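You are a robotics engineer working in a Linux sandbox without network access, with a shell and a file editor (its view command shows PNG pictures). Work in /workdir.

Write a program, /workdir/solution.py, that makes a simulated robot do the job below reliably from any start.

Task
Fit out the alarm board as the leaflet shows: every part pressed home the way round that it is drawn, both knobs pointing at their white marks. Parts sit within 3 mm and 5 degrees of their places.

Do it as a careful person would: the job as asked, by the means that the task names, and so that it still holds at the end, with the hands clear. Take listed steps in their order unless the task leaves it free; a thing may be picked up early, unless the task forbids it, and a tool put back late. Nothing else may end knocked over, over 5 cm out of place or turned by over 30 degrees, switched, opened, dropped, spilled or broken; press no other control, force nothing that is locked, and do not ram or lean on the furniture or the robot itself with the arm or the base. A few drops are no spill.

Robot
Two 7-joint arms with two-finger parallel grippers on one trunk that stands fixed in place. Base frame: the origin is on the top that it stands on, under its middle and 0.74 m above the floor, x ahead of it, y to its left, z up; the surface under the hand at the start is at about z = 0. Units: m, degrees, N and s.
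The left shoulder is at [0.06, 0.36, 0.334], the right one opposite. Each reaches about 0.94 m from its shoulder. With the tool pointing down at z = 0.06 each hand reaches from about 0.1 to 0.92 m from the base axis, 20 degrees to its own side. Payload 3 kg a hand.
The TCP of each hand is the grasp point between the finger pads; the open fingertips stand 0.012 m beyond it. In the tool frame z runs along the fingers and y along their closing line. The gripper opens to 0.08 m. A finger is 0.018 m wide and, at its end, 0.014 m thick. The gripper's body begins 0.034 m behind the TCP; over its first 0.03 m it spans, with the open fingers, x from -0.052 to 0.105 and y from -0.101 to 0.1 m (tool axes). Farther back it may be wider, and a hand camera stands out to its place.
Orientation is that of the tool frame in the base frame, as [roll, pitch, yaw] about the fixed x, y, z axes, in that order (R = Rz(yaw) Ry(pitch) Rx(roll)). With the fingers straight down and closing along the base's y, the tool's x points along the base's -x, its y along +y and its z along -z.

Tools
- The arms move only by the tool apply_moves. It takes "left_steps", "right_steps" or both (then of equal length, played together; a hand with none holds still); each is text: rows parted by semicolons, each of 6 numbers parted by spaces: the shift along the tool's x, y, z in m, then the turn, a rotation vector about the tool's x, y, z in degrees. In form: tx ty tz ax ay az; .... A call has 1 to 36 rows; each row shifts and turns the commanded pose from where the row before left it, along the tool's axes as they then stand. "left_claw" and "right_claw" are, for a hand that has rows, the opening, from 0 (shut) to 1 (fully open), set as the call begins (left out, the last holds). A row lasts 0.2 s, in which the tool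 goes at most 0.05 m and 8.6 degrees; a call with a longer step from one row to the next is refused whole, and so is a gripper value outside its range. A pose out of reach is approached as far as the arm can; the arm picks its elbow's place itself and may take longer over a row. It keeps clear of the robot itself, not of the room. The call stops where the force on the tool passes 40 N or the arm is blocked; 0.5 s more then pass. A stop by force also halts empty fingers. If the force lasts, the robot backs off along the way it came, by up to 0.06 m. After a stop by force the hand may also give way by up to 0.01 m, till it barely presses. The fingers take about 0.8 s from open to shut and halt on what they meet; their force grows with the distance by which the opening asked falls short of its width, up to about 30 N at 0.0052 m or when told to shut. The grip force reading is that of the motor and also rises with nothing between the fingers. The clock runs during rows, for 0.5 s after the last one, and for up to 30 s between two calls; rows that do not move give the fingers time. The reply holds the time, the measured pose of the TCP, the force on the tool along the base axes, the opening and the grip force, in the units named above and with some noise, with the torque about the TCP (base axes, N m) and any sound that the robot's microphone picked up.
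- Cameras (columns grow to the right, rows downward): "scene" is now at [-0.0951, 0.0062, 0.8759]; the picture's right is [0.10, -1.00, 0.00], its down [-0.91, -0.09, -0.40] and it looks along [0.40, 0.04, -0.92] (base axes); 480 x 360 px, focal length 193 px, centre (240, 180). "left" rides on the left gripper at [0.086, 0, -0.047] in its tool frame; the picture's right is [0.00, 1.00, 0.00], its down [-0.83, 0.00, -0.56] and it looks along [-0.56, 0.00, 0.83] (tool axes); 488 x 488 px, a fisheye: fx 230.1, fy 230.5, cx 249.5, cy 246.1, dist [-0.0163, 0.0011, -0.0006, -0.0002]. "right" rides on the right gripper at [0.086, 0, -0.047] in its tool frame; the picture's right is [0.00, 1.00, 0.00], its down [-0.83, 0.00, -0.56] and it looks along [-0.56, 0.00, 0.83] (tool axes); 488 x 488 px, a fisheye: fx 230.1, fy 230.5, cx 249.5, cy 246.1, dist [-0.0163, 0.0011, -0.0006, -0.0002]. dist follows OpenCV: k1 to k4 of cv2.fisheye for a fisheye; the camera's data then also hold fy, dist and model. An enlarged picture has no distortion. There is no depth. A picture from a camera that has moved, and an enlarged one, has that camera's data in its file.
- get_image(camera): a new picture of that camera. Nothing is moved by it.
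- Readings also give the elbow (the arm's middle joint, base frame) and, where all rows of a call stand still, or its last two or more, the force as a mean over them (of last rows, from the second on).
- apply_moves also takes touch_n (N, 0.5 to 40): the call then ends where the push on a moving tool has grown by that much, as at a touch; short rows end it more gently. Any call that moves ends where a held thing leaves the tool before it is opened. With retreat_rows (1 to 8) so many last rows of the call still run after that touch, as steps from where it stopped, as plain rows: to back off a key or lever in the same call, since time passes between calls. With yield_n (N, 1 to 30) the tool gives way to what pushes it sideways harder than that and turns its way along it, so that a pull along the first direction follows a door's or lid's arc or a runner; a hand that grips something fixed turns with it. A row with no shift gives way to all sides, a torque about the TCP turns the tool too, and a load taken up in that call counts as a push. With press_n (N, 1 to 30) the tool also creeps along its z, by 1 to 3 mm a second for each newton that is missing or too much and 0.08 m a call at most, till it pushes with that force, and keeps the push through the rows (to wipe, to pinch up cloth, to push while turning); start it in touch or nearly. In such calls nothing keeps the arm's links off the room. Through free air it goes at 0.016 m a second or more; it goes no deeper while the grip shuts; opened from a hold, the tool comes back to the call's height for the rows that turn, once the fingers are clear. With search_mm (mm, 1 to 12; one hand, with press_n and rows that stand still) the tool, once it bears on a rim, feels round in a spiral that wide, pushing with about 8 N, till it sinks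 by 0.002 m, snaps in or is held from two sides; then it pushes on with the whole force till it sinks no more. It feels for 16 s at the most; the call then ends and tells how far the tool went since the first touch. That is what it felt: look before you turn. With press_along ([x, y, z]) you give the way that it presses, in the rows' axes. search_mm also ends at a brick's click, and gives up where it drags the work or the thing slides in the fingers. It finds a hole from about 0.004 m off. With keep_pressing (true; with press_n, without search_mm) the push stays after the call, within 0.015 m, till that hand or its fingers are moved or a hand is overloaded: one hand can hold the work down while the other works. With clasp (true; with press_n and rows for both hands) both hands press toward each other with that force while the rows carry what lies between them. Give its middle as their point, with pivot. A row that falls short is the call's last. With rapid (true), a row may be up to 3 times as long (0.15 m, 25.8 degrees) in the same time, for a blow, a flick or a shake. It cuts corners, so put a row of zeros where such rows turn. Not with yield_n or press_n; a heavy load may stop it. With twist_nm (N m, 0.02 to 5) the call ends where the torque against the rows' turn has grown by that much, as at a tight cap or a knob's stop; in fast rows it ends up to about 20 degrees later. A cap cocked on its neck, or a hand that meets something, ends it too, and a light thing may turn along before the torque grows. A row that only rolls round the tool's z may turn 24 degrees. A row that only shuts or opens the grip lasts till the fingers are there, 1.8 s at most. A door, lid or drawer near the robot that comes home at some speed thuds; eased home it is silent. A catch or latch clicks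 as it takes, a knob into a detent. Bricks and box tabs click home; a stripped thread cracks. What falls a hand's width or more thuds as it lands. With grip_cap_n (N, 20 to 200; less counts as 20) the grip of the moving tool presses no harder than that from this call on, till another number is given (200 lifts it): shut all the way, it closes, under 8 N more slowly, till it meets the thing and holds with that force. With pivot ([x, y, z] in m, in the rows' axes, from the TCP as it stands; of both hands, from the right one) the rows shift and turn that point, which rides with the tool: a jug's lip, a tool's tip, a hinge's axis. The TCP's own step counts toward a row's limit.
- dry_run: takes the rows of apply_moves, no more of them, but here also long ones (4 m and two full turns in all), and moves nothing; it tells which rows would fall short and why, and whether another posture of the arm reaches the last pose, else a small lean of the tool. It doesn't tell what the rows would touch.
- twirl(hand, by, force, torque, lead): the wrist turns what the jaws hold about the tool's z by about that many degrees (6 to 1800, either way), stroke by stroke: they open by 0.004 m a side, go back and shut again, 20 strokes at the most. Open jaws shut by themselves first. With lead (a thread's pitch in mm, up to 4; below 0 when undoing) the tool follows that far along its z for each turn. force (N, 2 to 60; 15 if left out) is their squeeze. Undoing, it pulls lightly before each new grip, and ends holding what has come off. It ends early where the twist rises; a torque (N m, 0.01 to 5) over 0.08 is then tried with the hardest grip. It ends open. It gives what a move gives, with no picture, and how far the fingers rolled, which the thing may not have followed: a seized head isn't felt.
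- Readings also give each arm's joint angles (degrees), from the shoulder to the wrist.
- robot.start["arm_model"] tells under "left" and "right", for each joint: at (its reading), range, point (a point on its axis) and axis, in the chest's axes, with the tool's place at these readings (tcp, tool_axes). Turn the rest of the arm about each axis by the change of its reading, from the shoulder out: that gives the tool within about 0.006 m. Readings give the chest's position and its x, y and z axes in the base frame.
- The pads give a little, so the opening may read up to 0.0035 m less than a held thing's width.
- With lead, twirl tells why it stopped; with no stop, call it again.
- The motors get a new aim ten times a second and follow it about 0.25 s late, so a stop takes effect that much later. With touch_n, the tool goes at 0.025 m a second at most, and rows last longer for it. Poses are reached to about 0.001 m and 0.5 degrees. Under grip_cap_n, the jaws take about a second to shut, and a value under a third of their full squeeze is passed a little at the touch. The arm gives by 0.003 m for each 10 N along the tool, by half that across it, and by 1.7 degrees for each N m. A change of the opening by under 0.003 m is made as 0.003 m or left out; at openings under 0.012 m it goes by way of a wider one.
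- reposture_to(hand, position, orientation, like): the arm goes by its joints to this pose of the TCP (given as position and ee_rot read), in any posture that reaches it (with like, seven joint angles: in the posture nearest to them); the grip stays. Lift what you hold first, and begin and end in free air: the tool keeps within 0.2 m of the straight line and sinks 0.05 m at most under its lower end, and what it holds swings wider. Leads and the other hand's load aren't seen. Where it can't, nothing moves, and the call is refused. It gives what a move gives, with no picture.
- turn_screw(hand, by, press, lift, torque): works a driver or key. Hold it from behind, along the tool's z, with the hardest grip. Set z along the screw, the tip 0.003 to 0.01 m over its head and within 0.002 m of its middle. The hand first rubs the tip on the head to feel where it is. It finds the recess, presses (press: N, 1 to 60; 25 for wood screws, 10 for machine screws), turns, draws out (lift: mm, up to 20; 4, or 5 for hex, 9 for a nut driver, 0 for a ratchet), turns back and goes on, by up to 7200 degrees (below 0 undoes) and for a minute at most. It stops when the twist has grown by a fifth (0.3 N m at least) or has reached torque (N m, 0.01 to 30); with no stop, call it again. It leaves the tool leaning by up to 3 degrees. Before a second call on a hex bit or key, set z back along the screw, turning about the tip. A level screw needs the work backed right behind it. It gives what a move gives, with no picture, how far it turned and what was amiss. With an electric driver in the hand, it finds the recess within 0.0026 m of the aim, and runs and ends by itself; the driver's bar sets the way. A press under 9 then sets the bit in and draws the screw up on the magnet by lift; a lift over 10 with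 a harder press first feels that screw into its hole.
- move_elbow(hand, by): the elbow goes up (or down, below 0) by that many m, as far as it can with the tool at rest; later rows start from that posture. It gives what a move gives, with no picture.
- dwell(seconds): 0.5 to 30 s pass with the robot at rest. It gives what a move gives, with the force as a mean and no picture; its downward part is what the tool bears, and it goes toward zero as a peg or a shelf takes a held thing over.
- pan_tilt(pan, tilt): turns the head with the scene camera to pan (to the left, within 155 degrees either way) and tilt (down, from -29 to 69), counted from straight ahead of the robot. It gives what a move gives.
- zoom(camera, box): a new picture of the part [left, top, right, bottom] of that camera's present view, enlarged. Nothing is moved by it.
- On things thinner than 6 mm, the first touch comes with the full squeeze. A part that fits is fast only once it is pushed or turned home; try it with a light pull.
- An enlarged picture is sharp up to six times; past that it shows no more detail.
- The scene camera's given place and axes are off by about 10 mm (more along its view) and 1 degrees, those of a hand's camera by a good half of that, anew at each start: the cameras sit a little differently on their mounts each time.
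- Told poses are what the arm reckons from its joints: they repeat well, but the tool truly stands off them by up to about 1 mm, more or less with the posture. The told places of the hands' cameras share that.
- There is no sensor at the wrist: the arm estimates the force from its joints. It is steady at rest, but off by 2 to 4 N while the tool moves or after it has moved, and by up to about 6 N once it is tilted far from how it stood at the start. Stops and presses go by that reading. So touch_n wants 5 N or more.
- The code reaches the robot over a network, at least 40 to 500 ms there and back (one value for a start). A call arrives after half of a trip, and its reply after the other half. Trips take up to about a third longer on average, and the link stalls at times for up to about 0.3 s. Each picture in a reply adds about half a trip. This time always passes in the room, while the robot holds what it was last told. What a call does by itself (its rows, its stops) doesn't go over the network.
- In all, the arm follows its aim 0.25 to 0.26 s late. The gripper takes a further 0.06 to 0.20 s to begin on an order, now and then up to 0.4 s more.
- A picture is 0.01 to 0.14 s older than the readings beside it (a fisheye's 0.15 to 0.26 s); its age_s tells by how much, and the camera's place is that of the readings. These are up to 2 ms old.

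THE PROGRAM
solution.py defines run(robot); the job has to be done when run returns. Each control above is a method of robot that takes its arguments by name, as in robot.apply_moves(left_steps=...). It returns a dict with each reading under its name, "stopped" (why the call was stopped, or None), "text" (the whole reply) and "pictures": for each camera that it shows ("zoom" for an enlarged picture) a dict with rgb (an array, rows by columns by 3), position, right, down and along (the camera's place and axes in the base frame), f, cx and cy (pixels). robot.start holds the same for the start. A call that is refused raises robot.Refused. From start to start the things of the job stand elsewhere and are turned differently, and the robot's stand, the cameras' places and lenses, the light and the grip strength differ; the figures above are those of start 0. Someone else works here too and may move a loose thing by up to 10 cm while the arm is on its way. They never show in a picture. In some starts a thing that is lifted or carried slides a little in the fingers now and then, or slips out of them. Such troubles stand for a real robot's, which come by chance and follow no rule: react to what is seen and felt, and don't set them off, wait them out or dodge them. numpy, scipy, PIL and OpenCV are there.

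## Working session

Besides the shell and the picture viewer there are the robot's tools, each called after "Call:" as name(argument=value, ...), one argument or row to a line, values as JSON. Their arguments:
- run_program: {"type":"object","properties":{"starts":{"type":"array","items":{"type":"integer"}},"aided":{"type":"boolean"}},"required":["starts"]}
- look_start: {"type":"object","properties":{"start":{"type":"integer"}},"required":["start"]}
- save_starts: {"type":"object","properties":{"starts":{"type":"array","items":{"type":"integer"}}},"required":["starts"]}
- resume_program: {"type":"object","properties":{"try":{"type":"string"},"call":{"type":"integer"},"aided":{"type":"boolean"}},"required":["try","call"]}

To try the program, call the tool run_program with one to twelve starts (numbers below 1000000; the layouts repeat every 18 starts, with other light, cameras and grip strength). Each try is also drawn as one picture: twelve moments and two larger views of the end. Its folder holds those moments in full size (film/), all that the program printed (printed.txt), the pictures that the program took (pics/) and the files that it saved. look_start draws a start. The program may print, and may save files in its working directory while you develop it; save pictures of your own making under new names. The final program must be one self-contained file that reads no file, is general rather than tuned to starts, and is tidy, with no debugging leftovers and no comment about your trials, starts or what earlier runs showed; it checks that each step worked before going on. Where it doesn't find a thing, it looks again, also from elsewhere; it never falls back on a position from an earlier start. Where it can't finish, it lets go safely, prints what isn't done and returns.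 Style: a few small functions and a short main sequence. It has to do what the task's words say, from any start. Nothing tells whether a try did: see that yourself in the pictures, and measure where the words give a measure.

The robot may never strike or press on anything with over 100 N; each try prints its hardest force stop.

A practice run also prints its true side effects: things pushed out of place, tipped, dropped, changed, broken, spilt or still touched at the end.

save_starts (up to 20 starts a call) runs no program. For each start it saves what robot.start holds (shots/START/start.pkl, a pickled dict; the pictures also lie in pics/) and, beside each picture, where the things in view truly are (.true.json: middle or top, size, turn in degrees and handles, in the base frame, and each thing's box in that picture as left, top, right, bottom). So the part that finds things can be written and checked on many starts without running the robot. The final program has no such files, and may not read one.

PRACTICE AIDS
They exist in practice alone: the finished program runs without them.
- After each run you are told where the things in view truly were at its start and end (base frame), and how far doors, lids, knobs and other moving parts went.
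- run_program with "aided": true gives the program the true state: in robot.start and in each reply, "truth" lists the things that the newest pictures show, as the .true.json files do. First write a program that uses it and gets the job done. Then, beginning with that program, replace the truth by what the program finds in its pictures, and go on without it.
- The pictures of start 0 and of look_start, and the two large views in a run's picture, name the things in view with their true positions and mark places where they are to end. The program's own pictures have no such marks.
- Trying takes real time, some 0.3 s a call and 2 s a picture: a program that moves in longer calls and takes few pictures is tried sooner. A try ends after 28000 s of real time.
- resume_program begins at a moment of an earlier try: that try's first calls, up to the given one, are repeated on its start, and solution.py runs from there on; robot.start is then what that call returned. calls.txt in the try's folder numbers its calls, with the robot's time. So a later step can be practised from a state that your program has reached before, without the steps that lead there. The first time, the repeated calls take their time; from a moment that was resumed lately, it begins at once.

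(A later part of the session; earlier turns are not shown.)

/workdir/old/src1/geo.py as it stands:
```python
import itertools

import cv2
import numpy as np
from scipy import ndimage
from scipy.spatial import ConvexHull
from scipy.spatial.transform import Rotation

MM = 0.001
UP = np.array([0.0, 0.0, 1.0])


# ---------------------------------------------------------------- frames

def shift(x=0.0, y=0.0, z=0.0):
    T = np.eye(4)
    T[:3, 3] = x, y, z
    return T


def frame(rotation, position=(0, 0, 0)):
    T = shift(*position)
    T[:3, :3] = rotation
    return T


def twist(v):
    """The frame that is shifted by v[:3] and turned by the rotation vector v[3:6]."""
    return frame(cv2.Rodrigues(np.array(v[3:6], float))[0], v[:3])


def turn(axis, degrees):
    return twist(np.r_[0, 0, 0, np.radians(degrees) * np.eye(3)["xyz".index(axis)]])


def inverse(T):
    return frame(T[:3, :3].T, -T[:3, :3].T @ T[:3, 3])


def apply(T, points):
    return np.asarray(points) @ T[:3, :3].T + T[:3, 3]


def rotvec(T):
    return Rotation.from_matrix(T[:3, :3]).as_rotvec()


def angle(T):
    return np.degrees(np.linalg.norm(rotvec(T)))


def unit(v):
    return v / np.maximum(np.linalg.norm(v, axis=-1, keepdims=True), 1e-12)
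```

```bash
cd /workdir; cat src/plan.py src/job.py
```

```text
from look import *
# ---------------------------------------------------------------- choosing how to hold and where to put

# The turns about the closing line by which a part may differ from upright when it is set down, and their costs.
LEANS = {0: 8, 4: 8.5, -4: 8.5, 8: 9.5, -8: 9.5, 90: 16, -90: 16}
# Ways to grip what cannot be gripped squarely: the turn of the fingers about the upright, and the width that this adds.
SKEWS = [(way * skew, extra) for skew, extra in ((10, 3), (20, 5), (32, 7), (20, 9)) for way in (-1, 1)]
FLAT = Terrain(np.zeros(CELLS, np.float32), [])


def grips(part, skew, span, yaws, x, z, half, leeway):
    """Poses of the tool in a part's frame for one of its GRIPS, as the part now lies, and their costs."""
    offsets = np.unique(np.linspace(-leeway, leeway, 5 if leeway > 5 else 3))
    frames, costs = chain([(shift(x * MM, 0, z * MM) @ turn("z", yaw), 0) for yaw in yaws],
                          [(shift(along * MM), 0.6 * abs(along) / max(leeway, 1)) for along in offsets],
                          [(turn("y", tilt) @ DOWN, 0) for tilt in range(-180, 180, 9 if yaws is ROUND else 4)],
                          [(shift(0, 0, (deep - half) * MM), (6 / deep) ** 2) for deep in (2.4, 3, 3.8, 5, 6.5, 8.5, 11, 14)
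                           if deep < half + 9])
    frames[:, :3, :3] = (inverse(part.pose) @ turn("z", skew) @ part.pose)[:3, :3] @ frames[:, :3, :3]
    frames = frames @ shift(0, 0, -12 * MM)
    tools = part.pose @ frames
    usable = (slant(tools) < 56) & (np.abs(tools[:, 2, 1]) < 0.72)
    frames, costs = frames[usable], costs[usable] + slant(tools[usable]) / 60 + 3 * tools[usable, 2, 1] ** 2
    across, sideways, deep = np.moveaxis((part.shape.edges[::2, 0] - frames[:, None, :3, 3]) @ frames[:, :3, :3], 2, 0) / MM
    blocked = (deep < -30) | ((np.abs(across) < 10) & (deep < 13) & (np.abs(sideways) > span / 2 + 0.3))
    return frames, np.where(blocked.any(1), np.inf, costs + abs(skew) / 20)


def seatings(world, part, frames, width, terrain, costs):
    """For each of a part's seats and each way of holding it: the tool's pose and its cost."""
    tools = world.seats(part)[:, None] @ frames
    return tools, np.array([terrain.crowding(row, width, costs + np.where(slant(row) < 26, (slant(row) / 14) ** 2, np.inf))
                            for row in tools])


def rests(shape, frames, width, costs):
    """For each of the LEANS and each way of holding a shape: the tool's pose to set it down on the origin, and its cost."""
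    poses = np.tile(np.eye(4), (len(LEANS), len(frames), 1, 1))
    for row, lean in zip(poses, LEANS):
        row[:, :3, :3] = Rotation.from_rotvec(np.radians(lean) * frames[:, :3, 1]).as_matrix()
        row[:, :2, 3], row[:, 2, 3] = -row[:, :2, :3] @ shape.centre, -(row[:, 2, :3] @ shape.corners.T).min(1)
    tools = poses @ frames
    return tools, np.array([FLAT.crowding(row, width, costs + cost + slant(row) / 60) for row, cost in zip(tools, LEANS.values())])


def best_grasp(job, part, terrain, frames, costs, span, askew):
    """The best of some ways to hold a part, as a list of at most one (cost, arm, posture above it, frame).

    Best is a hold in which the part goes straight home; next best one in which it can be stood upright.
    """
    costs = terrain.crowding(part.pose @ frames, span, costs)
    frames, costs = frames[costs < np.inf], costs[costs < np.inf]
    if not len(frames):
        return []
    homes, homing = seatings(job.world, part, frames, span, terrain, costs + (np.inf if askew else 0))
    laying = rests(part.shape, frames, span, costs)[1].min(0)
    least = np.minimum(homing.min(0), laying)

    def onward(arm, k):
        found = job.choices([arm], homes[:, k], homing[:, k], terrain, Arm.reach_down)
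        return min([laying[k] + 0.5] + [choice[0] for choice in found]) - least[k]
    found = job.choices(job.arms, part.pose @ frames, least, terrain, Arm.reach_down, onward)
    return [(cost, arm, joints, frames[k]) for cost, arm, k, joints in found[:1] if cost < np.inf]


def choose_grasp(job, part):
    """The arm, its posture above a part, the tool's pose in the part's frame, the part's width and what the fingers span."""
    terrain, options = job.world.terrain(without=part), []
    for skews in ([(0, 0)], SKEWS * (part.plugged is None)):
        for (skew, extra), (yaws, width, *place) in itertools.product(skews, GRIPS[part.name]):
            if not (skew and yaws is ROUND):
                frames, costs = grips(part, skew, width + extra, yaws, *place)
                span = (width + extra) * MM
                options += [(*best, width * MM, span) for best in best_grasp(job, part, terrain, frames, costs, span, skew)]
        if any(option[0] < 14 for option in options):
            break
    if not options:
        raise Trouble(f"no hand can take the {part.name}")
    return min(options, key=lambda option: option[0])[1:]


def choose_seat(job, arm):
    """The posture above the seat that suits the held part best and the number of that seat, or None."""
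    terrain, hold = job.world.terrain(), shift(0, 0, 0.8 * MM) @ inverse(arm.held)
    tools, costs = seatings(job.world, arm.part, hold[None], arm.width, terrain, np.array([np.inf if arm.askew else 0]))
    for _, _, number, joints in job.choices([arm], tools[:, 0], costs[:, 0], terrain, Arm.reach_down):
        return joints, number


def choose_rest(job, arm):
    """A posture and the tool's pose below it to set the held part down on a free spot."""
    terrain, shape = job.world.terrain(), arm.part.shape
    spots = floor_spots(terrain, (0.33, 0), (0.2, 0.5), 0.02)
    tight, roomy = (terrain.height(spots, margin) - terrain.height(spots, -margin) < MM
                    for margin in (int(shape.radius / MM) + extra for extra in (3, 18)))
    places = np.where(tight, 1.5 * ~roomy, np.inf) + 2 * np.linalg.norm(spots - arm.pose[:3, 3], axis=1)
    places += 5 * np.linalg.norm(spots - [0.36, job.world.fixtures[BOARD][1, 3], 0], axis=1) + 25 * np.maximum(0, 0.28 - spots[:, 0])
    holds, costs = (row[:, 0] for row in rests(shape, inverse(arm.held)[None], arm.width, np.zeros(1)))
    tools, costs = chain([(shift(*spots[k]), places[k]) for k in np.argsort(places)[:60]],
                         [(turn("z", yaw), 0) for yaw in range(0, 360, 24)], [(holds[k], costs[k]) for k in np.argsort(costs)[:3]])
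    costs = terrain.crowding(tools, arm.width, costs + 3 * (tools @ arm.held)[:, 0, 2] ** 2)
    for _, _, k, joints in job.choices([arm], tools, costs, terrain, Arm.reach_down):
        return joints, tools[k]
    raise Trouble("there is no free spot for it")


def choose_drag(job, part):
    """An arm, its posture above a part, the tool's pose with its shut fingers on the part, and a shift into the open."""
    terrain, points = job.world.terrain(without=part), apply(part.pose, part.shape.edges[:, 0])
    ways = np.array([apply(turn("z", yaw), [far, 0, 0]) for yaw in range(0, 360, 15) for far in (0.015, 0.03, 0.05)])
    swept = points + np.linspace(0, 1, 26)[:, None, None, None] * ways[:, None]
    gaps = (swept[..., 2] - terrain.height(swept, -1)).min(2)
    costs = np.where((gaps < min(gaps[0, 0], 0) - MM).any(0), np.inf, 10 * np.linalg.norm(ways, axis=1))
    for margin, high in ((2, 0.008), (8, 0.008), (16, 0.008), (26, 0.008), (35, 0.1), (55, 0.1), (75, 0.1)):
        costs += terrain.height(part.middle + ways, int(part.shape.radius / MM) + margin) > high
    top = points[points[:, 2] > points[:, 2].max() - 0.5 * MM].mean(0)
    tools, leans = chain([(shift(*top) @ turn("z", yaw), 0) for yaw in range(0, 360, 15)],
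                         [(turn("y", tilt) @ DOWN @ shift(9 * MM * np.sign(tilt), 0, -12 * MM), abs(tilt) / 30) for tilt in range(-48, 49, 8)])
    for way in (shift(*ways[k]) for k in np.argsort(costs)[:6] if costs[k] < np.inf):
        both = terrain.crowding(way @ tools, 0, terrain.crowding(tools, 0, leans))
        for cost, arm, k, joints in job.choices(job.arms, tools, both, terrain, Arm.reach_down,
                                                lambda arm, k: arm.reach_down(way @ tools[k], terrain)[0])[:1]:
            if cost < np.inf:
                return arm, joints, tools[k], way
    raise Trouble(f"no hand gets at the {part.name}")
from plan import *
# ---------------------------------------------------------------- the job

class Job:
    """The robot, what it knows of the table, and which arm is at work."""

    def __init__(self, robot):
        self.robot, self.world = robot, World()
        self.arms, self.active = [Arm(robot, side) for side in ("left", "right")], None
        self.failures, self.unsure = [], False
        for arm in self.arms:
            arm.slide(shift(-0.03, 0, 0.37 - arm.pose[2, 3]) @ arm.pose, 0.04)
            arm.park(FLAT)
        self.head = Head(robot)

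    def use(self, arm):
        """Parks the arm at work unless it is this one."""
        if self.active not in (None, arm):
            self.active.park(self.world.terrain())
        self.active = arm

    def choices(self, arms, tools, costs, terrain, reach, onward=lambda arm, index: 0):
        """The cheapest of the poses that an arm reaches, as (cost, arm, index, posture). Poses that have failed cost more."""
        found, best = [], np.inf
        for index in np.argsort(costs):
            if costs[index] >= best:
                break
            for arm in arms:
                strain, joints = reach(arm, tools[index], terrain)
                if strain < np.inf:
                    failed = sum(other is arm and np.abs((tool - tools[index]) * [1, 1, 1, 20]).max() < 0.3 for other, tool in self.failures)
                    cost = costs[index] + strain + 0.3 * (arm is not self.active) + 3 * failed + onward(arm, index)
                    found.append((cost, arm, index, joints))
                    best = min(best, cost)
        return sorted(found, key=lambda choice: choice[0])

    @contextlib.contextmanager
    def aiming(self, arm, tool):
        """Remembers a pose of the tool if the steps toward it fail."""
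        self.failures.append((arm, tool))
        yield
        self.failures.pop()


def check_hold(job, arm):
    """Looks at how the part sits between the fingers."""
    shape, pose = arm.part.shape, arm.pose @ arm.held
    view = arm.picture(apply(pose, shape.centre), shape.radius + 0.012)
    if arm.width < 0.01:
        arm.part.lost_at, arm.part = arm.pose[:3, 3], None
        raise Trouble("a part slipped out")
    others = job.world.things()
    guesses = [(pose, [0.6, 0.6, 0.6, 1, 2, 1.5], 0.06)]
    guesses += [(guess, [3, 1, 3, 2, 10, 3], 0) for guess in (pose, polish(shape, pose, [view], [4, 4, 4, 10, 10, 10])[0])]
    if arm.part.name == "siren":
        guesses += [(pose @ turn("z", yaw), [0.6, 0.6, 0.6, 3, 3, 10], 0.05) for yaw in range(-45, 45, 15)]
    fits = [(*fit(shape, guess, [view], spread, others, (2, 1, 0.5, 0.3, 0.2), arm.pose), bonus) for guess, spread, bonus in guesses]
    pose, share, _ = max(fits, key=lambda row: row[1] + row[2] + evidence(shape, row[0], [view], others))
    if share < 0.4:
        raise Trouble("it does not show in the hand")
    arm.held = inverse(arm.pose) @ pose


def take_hold(job, part):
    """Closes a hand on a part, after a last look at it. Gives that arm."""
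    arm, joints, grip, width = choose_grasp(job, part)
    job.use(arm)
    with job.aiming(arm, part.pose @ grip):
        arm.travel(joints, job.world.terrain())
        arm.grip(width + 2 * GAP)
        view = arm.picture(part.middle, part.shape.radius + 0.015)
        pose, share = fit(part.shape, part.pose, [view], [0.7, 0.7, 0.4, 1, 1, 1.5], job.world.things(without=part), (2, 1, 0.5, 0.3))
        if share < 0.45:
            raise Trouble("it is not where it was")
        arm.arrive(raised(pose @ grip, 0.03))
        arm.arrive(pose @ grip, step=0.004, touch_n=9)
        arm.grip(0)
        if abs(arm.width + 0.7 * MM - width) > 1.6 * MM:
            arm.grip(width + 2 * GAP)
            raise Trouble("the fingers missed it")
    arm.part, arm.held, part.pose, part.plugged = part, inverse(arm.pose) @ pose, None, None
    return arm


def let_go(job, arm):
    """Opens the fingers and draws the hand back."""
    job.world.put(arm.part, arm.pose @ arm.held)
    arm.part = None
    arm.grip(arm.width + 2 * GAP + MM)
    arm.slide(raised(arm.pose, LIFT))


def set_down(job, arm):
    joints, tool = choose_rest(job, arm)
    with job.aiming(arm, tool):
        arm.travel(joints, job.world.terrain())
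        rest = tool @ arm.held
        check_hold(job, arm)
        tool = shift(0, 0, np.subtract(*(apply(T, arm.part.shape.corners)[:, 2].min() for T in (rest, tool @ arm.held)))) @ tool
        arm.arrive(shift(0, 0, 0.004) @ tool)
    arm.slide(shift(0, 0, -MM) @ tool, step=0.0008, touch_n=5)
    let_go(job, arm)


def drag(job, part):
    """Draws a part over the table with the fingertips, to where there is room to take it."""
    arm, joints, tool, way = choose_drag(job, part)
    job.use(arm)
    with job.aiming(arm, tool):
        arm.grip(0)
        arm.travel(joints, job.world.terrain())
        arm.arrive(shift(0, 0, 0.004) @ tool, step=0.004, touch_n=9)
    arm.slide(shift(0, 0, -2 * MM) @ tool, step=0.0008, touch_n=5)
    arm.slide(way @ arm.pose, step=0.003, press_n=6, press_along=(-tool[2, :3]).tolist())
    arm.slide(raised(way @ tool, LIFT))
    job.world.put(part, way @ part.pose)


def line_up(job, arm, seat, height):
    """Brings the held part over its seat by a look at it and at the board. Gives the tool's pose with the part home."""
    check_hold(job, arm)
    view = arm.picture(apply(job.world.fixtures[BOARD], seat[:3, 3]), 0.07)
    view.fingers.append((arm.part.shape, arm.pose @ arm.held))
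    board = refit(job.world, BOARD, [view], (3, 1.5, 0.7, 0.4, 0.3))
    if board is None:
        raise Trouble("the board is not where it was")
    home = frame((level(board) @ seat)[:3, :3], apply(board, seat[:3, 3])) @ inverse(arm.held)
    arm.arrive(shift(0, 0, height) @ home)
    return home


def insert(job, arm, joints, number):
    """Presses the held part into one of its seats and lets go."""
    world, part = job.world, arm.part
    seat = inverse(world.fixtures[BOARD]) @ world.seats(part)[number]
    with job.aiming(arm, world.fixtures[BOARD] @ seat @ inverse(arm.held)):
        arm.travel(joints, world.terrain())
        line_up(job, arm, seat, 0.013)
        for _ in range(3):
            home = line_up(job, arm, seat, 0.011)
            touch = arm.slide(shift(0, 0, -MM) @ home, step=0.0012, touch_n=6)
            part.pressed = snapped(touch) or arm.press(25) or arm.press(25, search_mm=3)
            if part.pressed or arm.pose[2, 3] - home[2, 3] < 3.5 * MM:
                arm.held = inverse(arm.pose) @ world.seats(part)[number]
                return let_go(job, arm)
            arm.slide(shift(0, 0, 0.013) @ home)
        raise Trouble(f"the {part.name} does not go in")


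def adjust(job, part):
    """Takes hold of a part that is in its socket and presses it once more; a knob that is down is turned to its mark."""
    _, high, _, turned = job.world.misfit(part)
    arm = take_hold(job, part)
    if part.name == "knob" and part.pressed and high < 1.2 * MM:
        arm.slide(arm.pose @ arm.held @ turn("z", -turned) @ inverse(arm.held))
    else:
        arm.press(30)
        part.pressed = True
    let_go(job, arm)


def is_home(world, part, views):
    """Whether views show a part, which has been pressed, in its seat."""
    board = refit(world, BOARD, views, (2, 1, 0.5, 0.3))
    if board is None or part.plugged is None:
        return False
    pose, share = fit(part.shape, board @ part.plugged, views, [0.3, 0.3, 3, 3, 3, 8], world.things(without=part), (3, 2, 1, 0.5, 0.3))
    if share > 0.5:
        world.put(part, level(board) @ inverse(board) @ pose)
    aside, high, tipped, turned = world.misfit(part)
    return part.pressed and share > 0.5 and aside < 1.5 * MM and high < 1.2 * MM and tipped < 3 and abs(turned) < (2 if part.name == "knob" else 4)


def advance(job, part):
    """Takes a part one step on: home, or down again so that it is easier to take. Tells whether it is seen to be home."""
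    if part.pose is None:
        hunt(job, part)
    views = examine(job, part)
    if part.plugged is None:
        arm = take_hold(job, part)
        arm.arrive(shift(0, 0, LIFT) @ arm.pose)
        check_hold(job, arm)
        way = choose_seat(job, arm)
        insert(job, arm, *way) if way else set_down(job, arm)
    elif is_home(job.world, part, views):
        return True
    else:
        adjust(job, part)
    return part.plugged is not None and is_home(job.world, part, [job.active.picture(part.middle, 0.06)])


def back_off(job):
    """Gets the hand at work clear and empty, with what it held set down."""
    arm = job.active
    if arm:
        if arm.pose[2, 3] < 0.075:
            arm.slide(raised(arm.pose, 0.08 - arm.pose[2, 3]))
        if arm.part and arm.width > 0.01:
            set_down(job, arm)
        arm.part = None


def persist(job, tries, step, *args):
    """Repeats a step till it tells that it is done; after any trouble, all is looked for anew."""
    for _ in range(tries):
        try:
            if job.unsure:
                back_off(job)
                (survey if job.head.calibrated else overview)(job)
                job.unsure = False
            if step(job, *args):
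                return True
        except (Trouble, job.robot.Refused) as trouble:
            print("Trying again:", trouble)
            job.unsure = True
    return False


def get_ready(job):
    overview(job)
    for arm in job.arms:
        calibrate_hand(job, arm)
    calibrate_head(job)
    survey(job)
    return True


def run(robot):
    job = Job(robot)
    parts = job.world.parts
    if persist(job, 4, get_ready):
        for part in parts + [part for part in parts if part.name == "knob"]:  # knobs turn freely, so they are checked again
            part.done = persist(job, 10, advance, part)
    with contextlib.suppress(Trouble, robot.Refused):
        back_off(job)
        job.use(None)
    missing = [part.name for part in parts if not part.done]
    print("Not done: " + ", ".join(missing) if missing else "All parts are home.")
```

```bash
cd /workdir; cat src/arm.py src/world.py src/kinem.py
```

```text
from world import *
from view import *
from kinem import *
# ---------------------------------------------------------------- an arm with its gripper and camera

LIFT = 0.055
GIVE = 0.3 * MM  # how far the arm yields to one newton
MOUNT = np.array([0.086, 0, -0.047])  # the camera in the tool's frame
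STILL = np.zeros((1, 6))


class Trouble(Exception):
    """A step did not work."""


class NoWay(Trouble):
    """An arm cannot get to a posture."""


def snapped(reply):
    return any(sound in str(reply.get("heard")) for sound in ("snap", "click"))


def raised(tool, height):
    """The tool drawn back as steeply as it can be without its fingers moving sideways."""
    return shift(*height * unit(UP - tool[2, 1] * tool[:3, 1])) @ tool


class Arm:
    def __init__(self, robot, side):
        self.robot, self.side, self.kinematics = robot, side, Kinematics(robot.start, side)
        self.read(robot.start)
        self.lens = robot.start["pictures"][side]
        self.camera = frame((inverse(self.pose) @ camera_pose(self.lens))[:3, :3], MOUNT)
        self.correction, self.table_colour = np.eye(4), None
        y = self.kinematics.points[0, 1]
        self.parking, self.other_shoulder = shift(0.36, y, 0.55) @ DOWN, np.array([[0.06, k - y, 0.334] for k in (-0.06, 0.06)])
        self.part, self.held, self.askew = None, None, False  # what it holds, where in the tool's frame, and whether by its edges

    def read(self, reply, aim=None):
        """Takes in a reply. Where the tool got to its aim, that is more exact than the reading."""
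        attitude = Rotation.from_euler("xyz", reply[self.side + "_ee_rot"], degrees=True)
        self.pose = frame(attitude.as_matrix(), reply[self.side + "_position"])
        if aim is not None and distance(aim, self.pose) < 2 * MM and angle(inverse(aim) @ self.pose) < 1.5:
            self.pose = aim
        self.joints, self.width = np.radians(reply[self.side + "_joint angles"]), reply[self.side + "_gripper_width"]
        return reply

    def move(self, rows, aim=None, **options):
        options[self.side + "_steps"] = "; ".join(" ".join(f"{value:.6f}" for value in row) for row in rows)
        return self.read(self.robot.apply_moves(**options), aim)

    def grip(self, width):
        self.move(STILL, self.pose, **{self.side + "_claw": float(np.clip(width / 0.08, 0, 1))})

    def slide(self, target, step=0.012, **options):
        """Moves the tool straight to a pose."""
        change = inverse(self.pose) @ target
        count = int(min(35, max(np.linalg.norm(change[:3, 3]) / step, angle(change) / 4))) + 1
        spin = rotvec(change) / count
        return self.move([np.r_[change[:3, 3] / count @ twist(np.r_[0, 0, 0, k * spin])[:3, :3], np.degrees(spin)]
                          for k in range(count)], target, **options)

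    def arrive(self, target, **options):
        """Moves the tool straight to a pose that it should reach freely."""
        reply = self.slide(target, **options)
        if reply["stopped"] or distance(self.pose, target) > 3 * MM:
            raise Trouble(f"the {self.side} hand did not get through")

    def press(self, force, **options):
        """Pushes down and takes the load off again. Tells whether something snapped in.

        Under load the arm gives way outward, so the push leans a little toward its shoulder.
        """
        up = unit(UP + 0.15 * unit((self.pose[:3, 3] - self.kinematics.points[0]) * [1, 1, 0])) @ self.pose[:3, :3]
        reply = self.move(STILL.repeat(10, 0), press_n=force, press_along=(-up).tolist(), **options)
        load = reply[self.side + "_contact_force"][2]
        if load > 6:
            self.move(np.tile(np.r_[up * GIVE * (load - 3) / 2, 0, 0, 0], (2, 1)))
        return snapped(reply)

    def room(self, balls, terrain):
        apart = np.linalg.norm(balls[:, :, None] - self.other_shoulder, axis=3).min((1, 2))
        return np.minimum(terrain.headroom(balls), apart - 0.145)

    def reach(self, pose, terrain, like=None):
        """The cost of the best posture for a pose, infinite if there is none, and its joint angles."""
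        options = self.kinematics.postures(pose)
        costs = self.kinematics.strain(options) + (0 if like is None else ((options - like) ** 2).sum(1))
        best = np.argsort(costs)[:90:3]
        if not len(best):
            return np.inf, None
        room = self.room(self.kinematics.forward(options[best])[1], terrain)
        costs = costs[best] + np.where(room < 0, np.inf, np.maximum(0, 1 - room / 0.04))
        return costs.min(), options[best[costs.argmin()]]

    def reach_down(self, pose, terrain):
        """The same for a pose that is approached from above; the joint angles are those up there."""
        cost, low = self.reach(pose, terrain)
        if cost > 2.5:
            return np.inf, None
        more, high = self.reach(raised(pose, LIFT), terrain, low)
        return (cost + more if more < cost + 1 else np.inf), high

    def route(self, goal, terrain, lift, band):
        """Postures on a way to a goal that is kept up by lift, and within a band across the middle of the table."""
        first, last = self.kinematics.forward(np.array([self.joints, goal]))[0][:, :3, 3]
        count = int(max(np.linalg.norm(last - first) / 0.18, np.abs(goal - self.joints).max() / 1.2)) + 1
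        stops = []
        for share in np.linspace(0, 1, count + 1):
            between, point = self.joints + share * (goal - self.joints), first + share * (last - first)
            pose = self.kinematics.forward(between[None])[0][0]
            pose[:3, 3] = np.clip(point[0], 0.38 - band, 0.38 + band), point[1], max(point[2], min(first[2], last[2]) + lift)
            if 0 < share < 1 or np.linalg.norm(pose[:3, 3] - point) > 0.01:
                cost, joints = self.reach(pose, terrain, between)
                stops.append(joints if cost < np.inf else between)
        return [*stops, goal]

    def risk(self, stops, terrain):
        """A cost for the stretches of a route that come close to something; infinite if it would touch."""
        path = np.concatenate([np.linspace(a, b, int(np.abs(b - a).max() / 0.025) + 2) for a, b in zip([self.joints, *stops], stops)])
        tools, balls = self.kinematics.forward(path)
        load = apply(self.held, self.part.shape.corners) if self.part else np.zeros((0, 3))
        near, far = terrain.clearance(tools, np.r_[HAND_POINTS, finger_points(self.width), load], (5, 20))
        room = self.room(balls, terrain)
        touching = (near < 3 * MM) | (room < -5 * MM)
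        return np.inf if touching[touching.argmin():].any() else np.sum((far < 0.014) | (room < 0.01))

    def travel(self, goal, terrain):
        """Takes the arm to a posture by the safest of several routes."""
        ways = list(itertools.product((0, 0.03, 0.07, 0.14, 0.26), (1, 0.1, 0.03)))
        for _ in range(3):
            routes = [self.route(goal, terrain, *way) for way in ways]
            risks = [self.risk(stops, terrain) + 40 * lift + len(stops) for stops, (lift, _) in zip(routes, ways)]
            if min(risks) == np.inf:
                break
            try:
                for joints in routes[np.argmin(risks)]:
                    self.swing(joints)
                return
            except self.robot.Refused:
                ways = [way for way, risk in zip(ways, risks) if risk > min(risks)]
        raise NoWay(f"the {self.side} arm found no way")

    def swing(self, joints):
        pose = self.kinematics.forward(joints[None])[0][0]
        attitude = Rotation.from_matrix(pose[:3, :3]).as_euler("xyz", degrees=True)
        reply = self.read(self.robot.reposture_to(hand=self.side, position=pose[:3, 3].tolist(), orientation=attitude.tolist(),
                                                  like=np.degrees(joints).tolist()), pose)
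        if reply["stopped"]:
            raise Trouble(f"the {self.side} arm was stopped on its way")

    def park(self, terrain):
        if distance(self.pose, self.parking) > 0.01:
            options = self.kinematics.postures(self.parking)
            self.travel(options[self.kinematics.strain(options).argmin()], terrain)

    def picture(self, point, radius):
        """An enlarged view of what lies within a radius of a point."""
        self.read(self.robot.dwell(seconds=0.5))
        seen = apply(inverse(self.pose @ self.correction @ self.camera), point)
        half = int(np.clip(self.lens["f"] * np.arctan(radius / np.linalg.norm(seen)), 41, 140))
        middle = self.lens["f"] * np.arccos(unit(seen)[2]) * unit(seen[:2]) + [self.lens["cx"], self.lens["cy"]]
        column, row = np.clip(middle, half, len(self.lens["rgb"]) - half).astype(int).tolist()
        picture = self.robot.zoom(camera=self.side, box=[column - half, row - half, column + half, row + half])["pictures"]["zoom"]
        self.pose[:3, 3] = picture["position"] - self.pose[:3, :3] @ MOUNT
        fingers = [(FINGER, self.pose @ turn("z", way) @ shift(0, self.width / 2)) for way in (0, 180)]
        view = View(picture, seen[2], self.pose, fingers).correct(self.correction)
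        return view if self.table_colour is None else view.balance(self.table_colour)
from models import *
# ---------------------------------------------------------------- what stands where, and the room around it

CORNER, CELLS = np.array([-0.3, -1.1]), np.array([1300, 2200])
GAP = 2.5 * MM


def lattice(x, y, z, step):
    """Points all over a box that is given by its spans in mm."""
    points = np.array(list(itertools.product(*(np.linspace(a, b, int(np.ceil((b - a) / step)) + 1) for a, b in (x, y, z)))))
    return points[((points == points.min(0)) | (points == points.max(0))).any(1)] * MM


FINGER_POINTS = np.r_[lattice((-9, 9), (0, 17.5), (-6, 12), 3), lattice((-11, 11), (3, 23.5), (-14, -6), 5),
                      lattice((-11, 11), (3, 29.5), (-34, -14), 7)]
HAND_POINTS = np.r_[lattice((-20, 20), (-96, 96), (-42, -34), 8), lattice((-26, 26), (-102, 102), (-105, -42), 13),
                    lattice((-51.5, -26), (-16, 16), (-92, -44.5), 8), lattice((26, 96), (-20, 20), (-64, -51), 8),
                    lattice((80, 105), (-20, 20), (-95, -64), 10)]


def finger_points(width):
    """Points all over the fingers, from where they hold something of that width to where they have let go of it."""
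    points = FINGER_POINTS + [0, width / 2, 0]
    return np.r_[points, points * [1, -1, 1]]


class Terrain:
    """The height of everything on the table, on a grid of 1 mm."""

    def __init__(self, ground, things):
        heights = np.zeros_like(ground)
        for points in sorted((apply(pose, points) for shape, pose in things for _, points in shape.solids),
                             key=lambda points: points[:, 2].max()):
            corners = cv2.convexHull(((points[:, :2] - CORNER)[:, ::-1] / MM * 16).astype(np.int32))
            cv2.fillConvexPoly(heights, corners, float(points[:, 2].max()), shift=4)
        self.maps = {0: np.maximum(heights, ground)}
        coarse = cv2.dilate(self.maps[0], np.ones((11, 11), np.uint8))[::10, ::10]
        dome = 0.065 ** 2 - (np.mgrid[-6:7, -6:7] ** 2).sum(0) * 1e-4
        self.under_balls = ndimage.grey_dilation(coarse, footprint=dome > 0, structure=np.sqrt(dome.clip(0)))

    def height(self, points, margin=0):
        """The highest ground within a margin (mm) around points; with a margin below 0, the lowest."""
        if margin not in self.maps:
            disc = cv2.getStructuringElement(cv2.MORPH_ELLIPSE if abs(margin) < 8 else cv2.MORPH_RECT, (2 * abs(margin) + 1,) * 2)
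            self.maps[margin] = (cv2.dilate if margin > 0 else cv2.erode)(self.maps[0], disc)
        return self.maps[margin][self.cells(points, 1)]

    def cells(self, points, size):
        return tuple((((points[..., k] - CORNER[k]) / (size * MM)) + 0.5).astype(int).clip(0, CELLS[k] // size - 1) for k in (0, 1))

    def clearance(self, tools, points, margins):
        """For each margin and each pose of the tool, the least height of points of the hand above the ground."""
        tools, points = np.float32(tools), np.float32(points)
        placed = points @ tools[:, :3, :3].transpose(0, 2, 1) + tools[:, None, :3, 3]
        return np.array([(placed[..., 2] - self.height(placed, margin)).min(-1) for margin in margins])

    def crowding(self, tools, width, costs):
        """Adds to the costs of poses for how tight they are with that width in the hand; infinite where it would touch."""
        costs = costs + np.where(slant(tools) < 60, 0, np.inf)
        for points, margins, heights in ((finger_points(width), (1, 2, 4), (0.3, 0.9, 1.9)), (HAND_POINTS, (5, 12, 25), (1, 3, 3))):
            free = np.flatnonzero(costs < np.inf)
            for rows in np.array_split(free, len(free) // 1000 + 1):
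                tight = self.clearance(tools[rows], points, margins) < np.array(heights)[:, None] * MM
                costs[rows] += np.where(tight[0], np.inf, [1.5, 0.5] @ tight[1:])
        return costs

    def headroom(self, balls):
        """For rows of balls that cover an arm, the least height above the ground."""
        return (balls[..., 2] - self.under_balls[self.cells(balls, 10)]).min(-1)


class Part:
    """A part, its place on the board, and what is known of it."""

    def __init__(self, name, x, y, z):
        self.name, self.shape, self.place = name, SHAPES[name], shift(x * MM, y * MM, z * MM)
        self.pose = self.plugged = None  # where it is; and where on the board, while it is in its socket
        self.pressed = self.done = False
        self.lost_at, self.mirages = None, []  # where it was last, and where it was not, though it seemed to be

    @property
    def middle(self):
        return apply(self.pose, self.shape.centre)


class World:
    """What is known of the table and the things on it."""

    def __init__(self):
        self.parts = [Part(*place) for place in PLACES]
        self.fixtures = {}
        self.ground = np.zeros(CELLS, np.float32)
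        self.bare = np.zeros((0, 3))

    def things(self, without=None):
        """Shapes and poses of all that is known, but for one part or fixture."""
        for part in self.parts:
            if part.plugged is not None:
                part.pose = self.fixtures[BOARD] @ part.plugged
        return ([(shape, pose) for shape, pose in self.fixtures.items() if shape is not without]
                + [(part.shape, part.pose) for part in self.parts if part.pose is not None and part is not without])

    def terrain(self, without=None):
        return Terrain(self.ground, [(TRUNK, np.eye(4)), *self.things(without)])

    def seats(self, part):
        """The poses in which a part is home."""
        ways = SYMMETRY.get(part.name, 1)
        return np.array([self.fixtures[BOARD] @ part.place @ turn("z", 360 * k / ways) for k in range(ways)])

    def misfit(self, part):
        """How a part lies against the nearest of its seats: aside and too high (m), tipped and turned (degrees)."""
        offset = min((inverse(seat) @ part.pose for seat in self.seats(part)), key=angle)
        turned = 0 if part.name == "siren" else np.degrees(rotvec(offset)[2])
        return np.linalg.norm(offset[:2, 3]), offset[2, 3], slant(offset @ DOWN), turned

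    def put(self, part, pose):
        """Notes where a part is. One that is in its socket goes along with the board from now on."""
        part.pose, part.plugged, part.lost_at = pose, None, pose[:3, 3]
        aside, high, tipped, turned = self.misfit(part)
        if aside < 2.5 * MM and high < 4 * MM and tipped < 8 and (abs(turned) < 20 or part.name == "knob"):
            part.plugged = inverse(self.fixtures[BOARD]) @ pose
from geo import *
# ---------------------------------------------------------------- arm kinematics

# The joint angles within which the elbow stays up and the wrist is not flipped.
PLAIN = np.array([[-125, -80, -80, 0, -100, -30, -360], [125, 99, 80, 180, 100, 130, 360]])


def spins(axis, angles):
    cross = np.cross(np.eye(3), axis)
    return np.eye(3) + np.sin(angles)[:, None, None] * cross + (1 - np.cos(angles))[:, None, None] * cross @ cross


def angle_about(axis, a, b):
    """The turn about an axis that takes a toward b."""
    return np.arctan2(np.cross(a, b) @ axis, (a * b).sum(-1) - (a @ axis) * (b @ axis))


def two_turns(first, second, a, b, branch):
    """The turns about two square axes that together take a to b; nan where there are none."""
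    between = (b @ first)[..., None] * first + (a @ second)[..., None] * second
    rest = (a * a).sum(-1) - (between * between).sum(-1)
    between = between + (branch * np.sqrt(np.where(rest < 0, np.nan, rest)))[:, None] * np.cross(first, second)
    return angle_about(first, between, b), angle_about(second, a, between)


class Kinematics:
    """Forward and inverse kinematics of one arm, for many postures at once."""

    def __init__(self, start, side):
        model, chest = start["arm_model"][side], np.array(start["chest position"])
        self.rest, self.limits = np.radians(model["at"]), np.radians(np.clip(np.transpose(model["range"]), *PLAIN))
        self.points, self.axes = np.array(model["point"]) + chest, unit(np.array(model["axis"]))
        self.tool = frame(np.array(model["tool_axes"]).T, model["tcp"] + chest)

    def forward(self, q):
        """For rows of joint angles: the tool's poses, and the middles of balls that cover the arm from the elbow on."""
        T, points, axes = np.tile(np.eye(4), (len(q), 1, 1)), [], []
        for point, axis, change in zip(self.points, self.axes, (q - self.rest).T):
            points.append(T[:, :3, :3] @ point + T[:, :3, 3])
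            axes.append(T[:, :3, :3] @ axis)
            T[:, :3, :3] = T[:, :3, :3] @ spins(axis, change)
            T[:, :3, 3] = points[-1] - T[:, :3, :3] @ point
        T = T @ self.tool
        balls = [points[3] + part * (points[4] - points[3]) + side * 0.06 * axes[3 if part < 0.5 else 5]
                 for part in (0, 0.35, 0.7, 1) for side in (-1, 1)]
        return T, np.stack(balls + [points[6] - back * T[:, :3, 2] for back in (-0.02, 0.07, 0.13)], 1)

    def postures(self, pose):
        """Rows of joint angles that reach a pose, found for each degree of the last joint."""
        (shoulder, _, _, elbow, wrist, _, hand), axes = self.points, self.axes
        last, wrist_branch, shoulder_branch = (grid.ravel() for grid in np.meshgrid(
            np.arange(*self.limits[:, 6], np.radians(1)) - self.rest[6], (-1, 1), (-1, 1)))
        whole = pose @ inverse(self.tool)
        seen = spins(axes[6], last) @ (apply(inverse(whole), shoulder) - hand) + hand - wrist
        fore, upper = wrist - elbow, shoulder - elbow
        cosine = (fore @ fore + upper @ upper - (seen * seen).sum(1)) / (2 * np.linalg.norm(fore) * np.linalg.norm(upper))
        bent = angle_about(axes[3], fore, upper)
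        bend = bent - np.sign(bent) * np.arccos(np.where(np.abs(cosine) < 0.985, cosine, np.nan))
        lower = [bend, *two_turns(axes[4], axes[5], seen, spins(axes[3], -bend) @ upper - fore, wrist_branch), last]
        R = whole[:3, :3]
        for axis, change in zip(axes[:2:-1], lower[::-1]):
            R = R @ spins(axis, -change)
        swing, lean = two_turns(axes[0], axes[1], axes[2], R @ axes[2], shoulder_branch)
        roll = angle_about(axes[2], axes[1], spins(axes[1], -lean) @ spins(axes[0], -swing) @ R @ axes[1])
        q = (np.array([swing, lean, roll, *lower]).T + self.rest - self.limits[0]) % (2 * np.pi) + self.limits[0]
        return q[((q > self.limits[0] + 0.06) & (q < self.limits[1] - 0.06)).all(1)]

    def strain(self, q):
        """How awkward postures are: near a joint's limit, or with the elbow or the wrist swung out."""
        gap = np.minimum(q - self.limits[0], self.limits[1] - q)
        near = np.maximum(0, 1 - gap / np.radians([20, 20, 20, 12, 20, 20, 25]))
        return (near ** 2 + [0.03, 0, 0.25, 0, 0.08, 0, 0.01] * q ** 2).sum(1)
```

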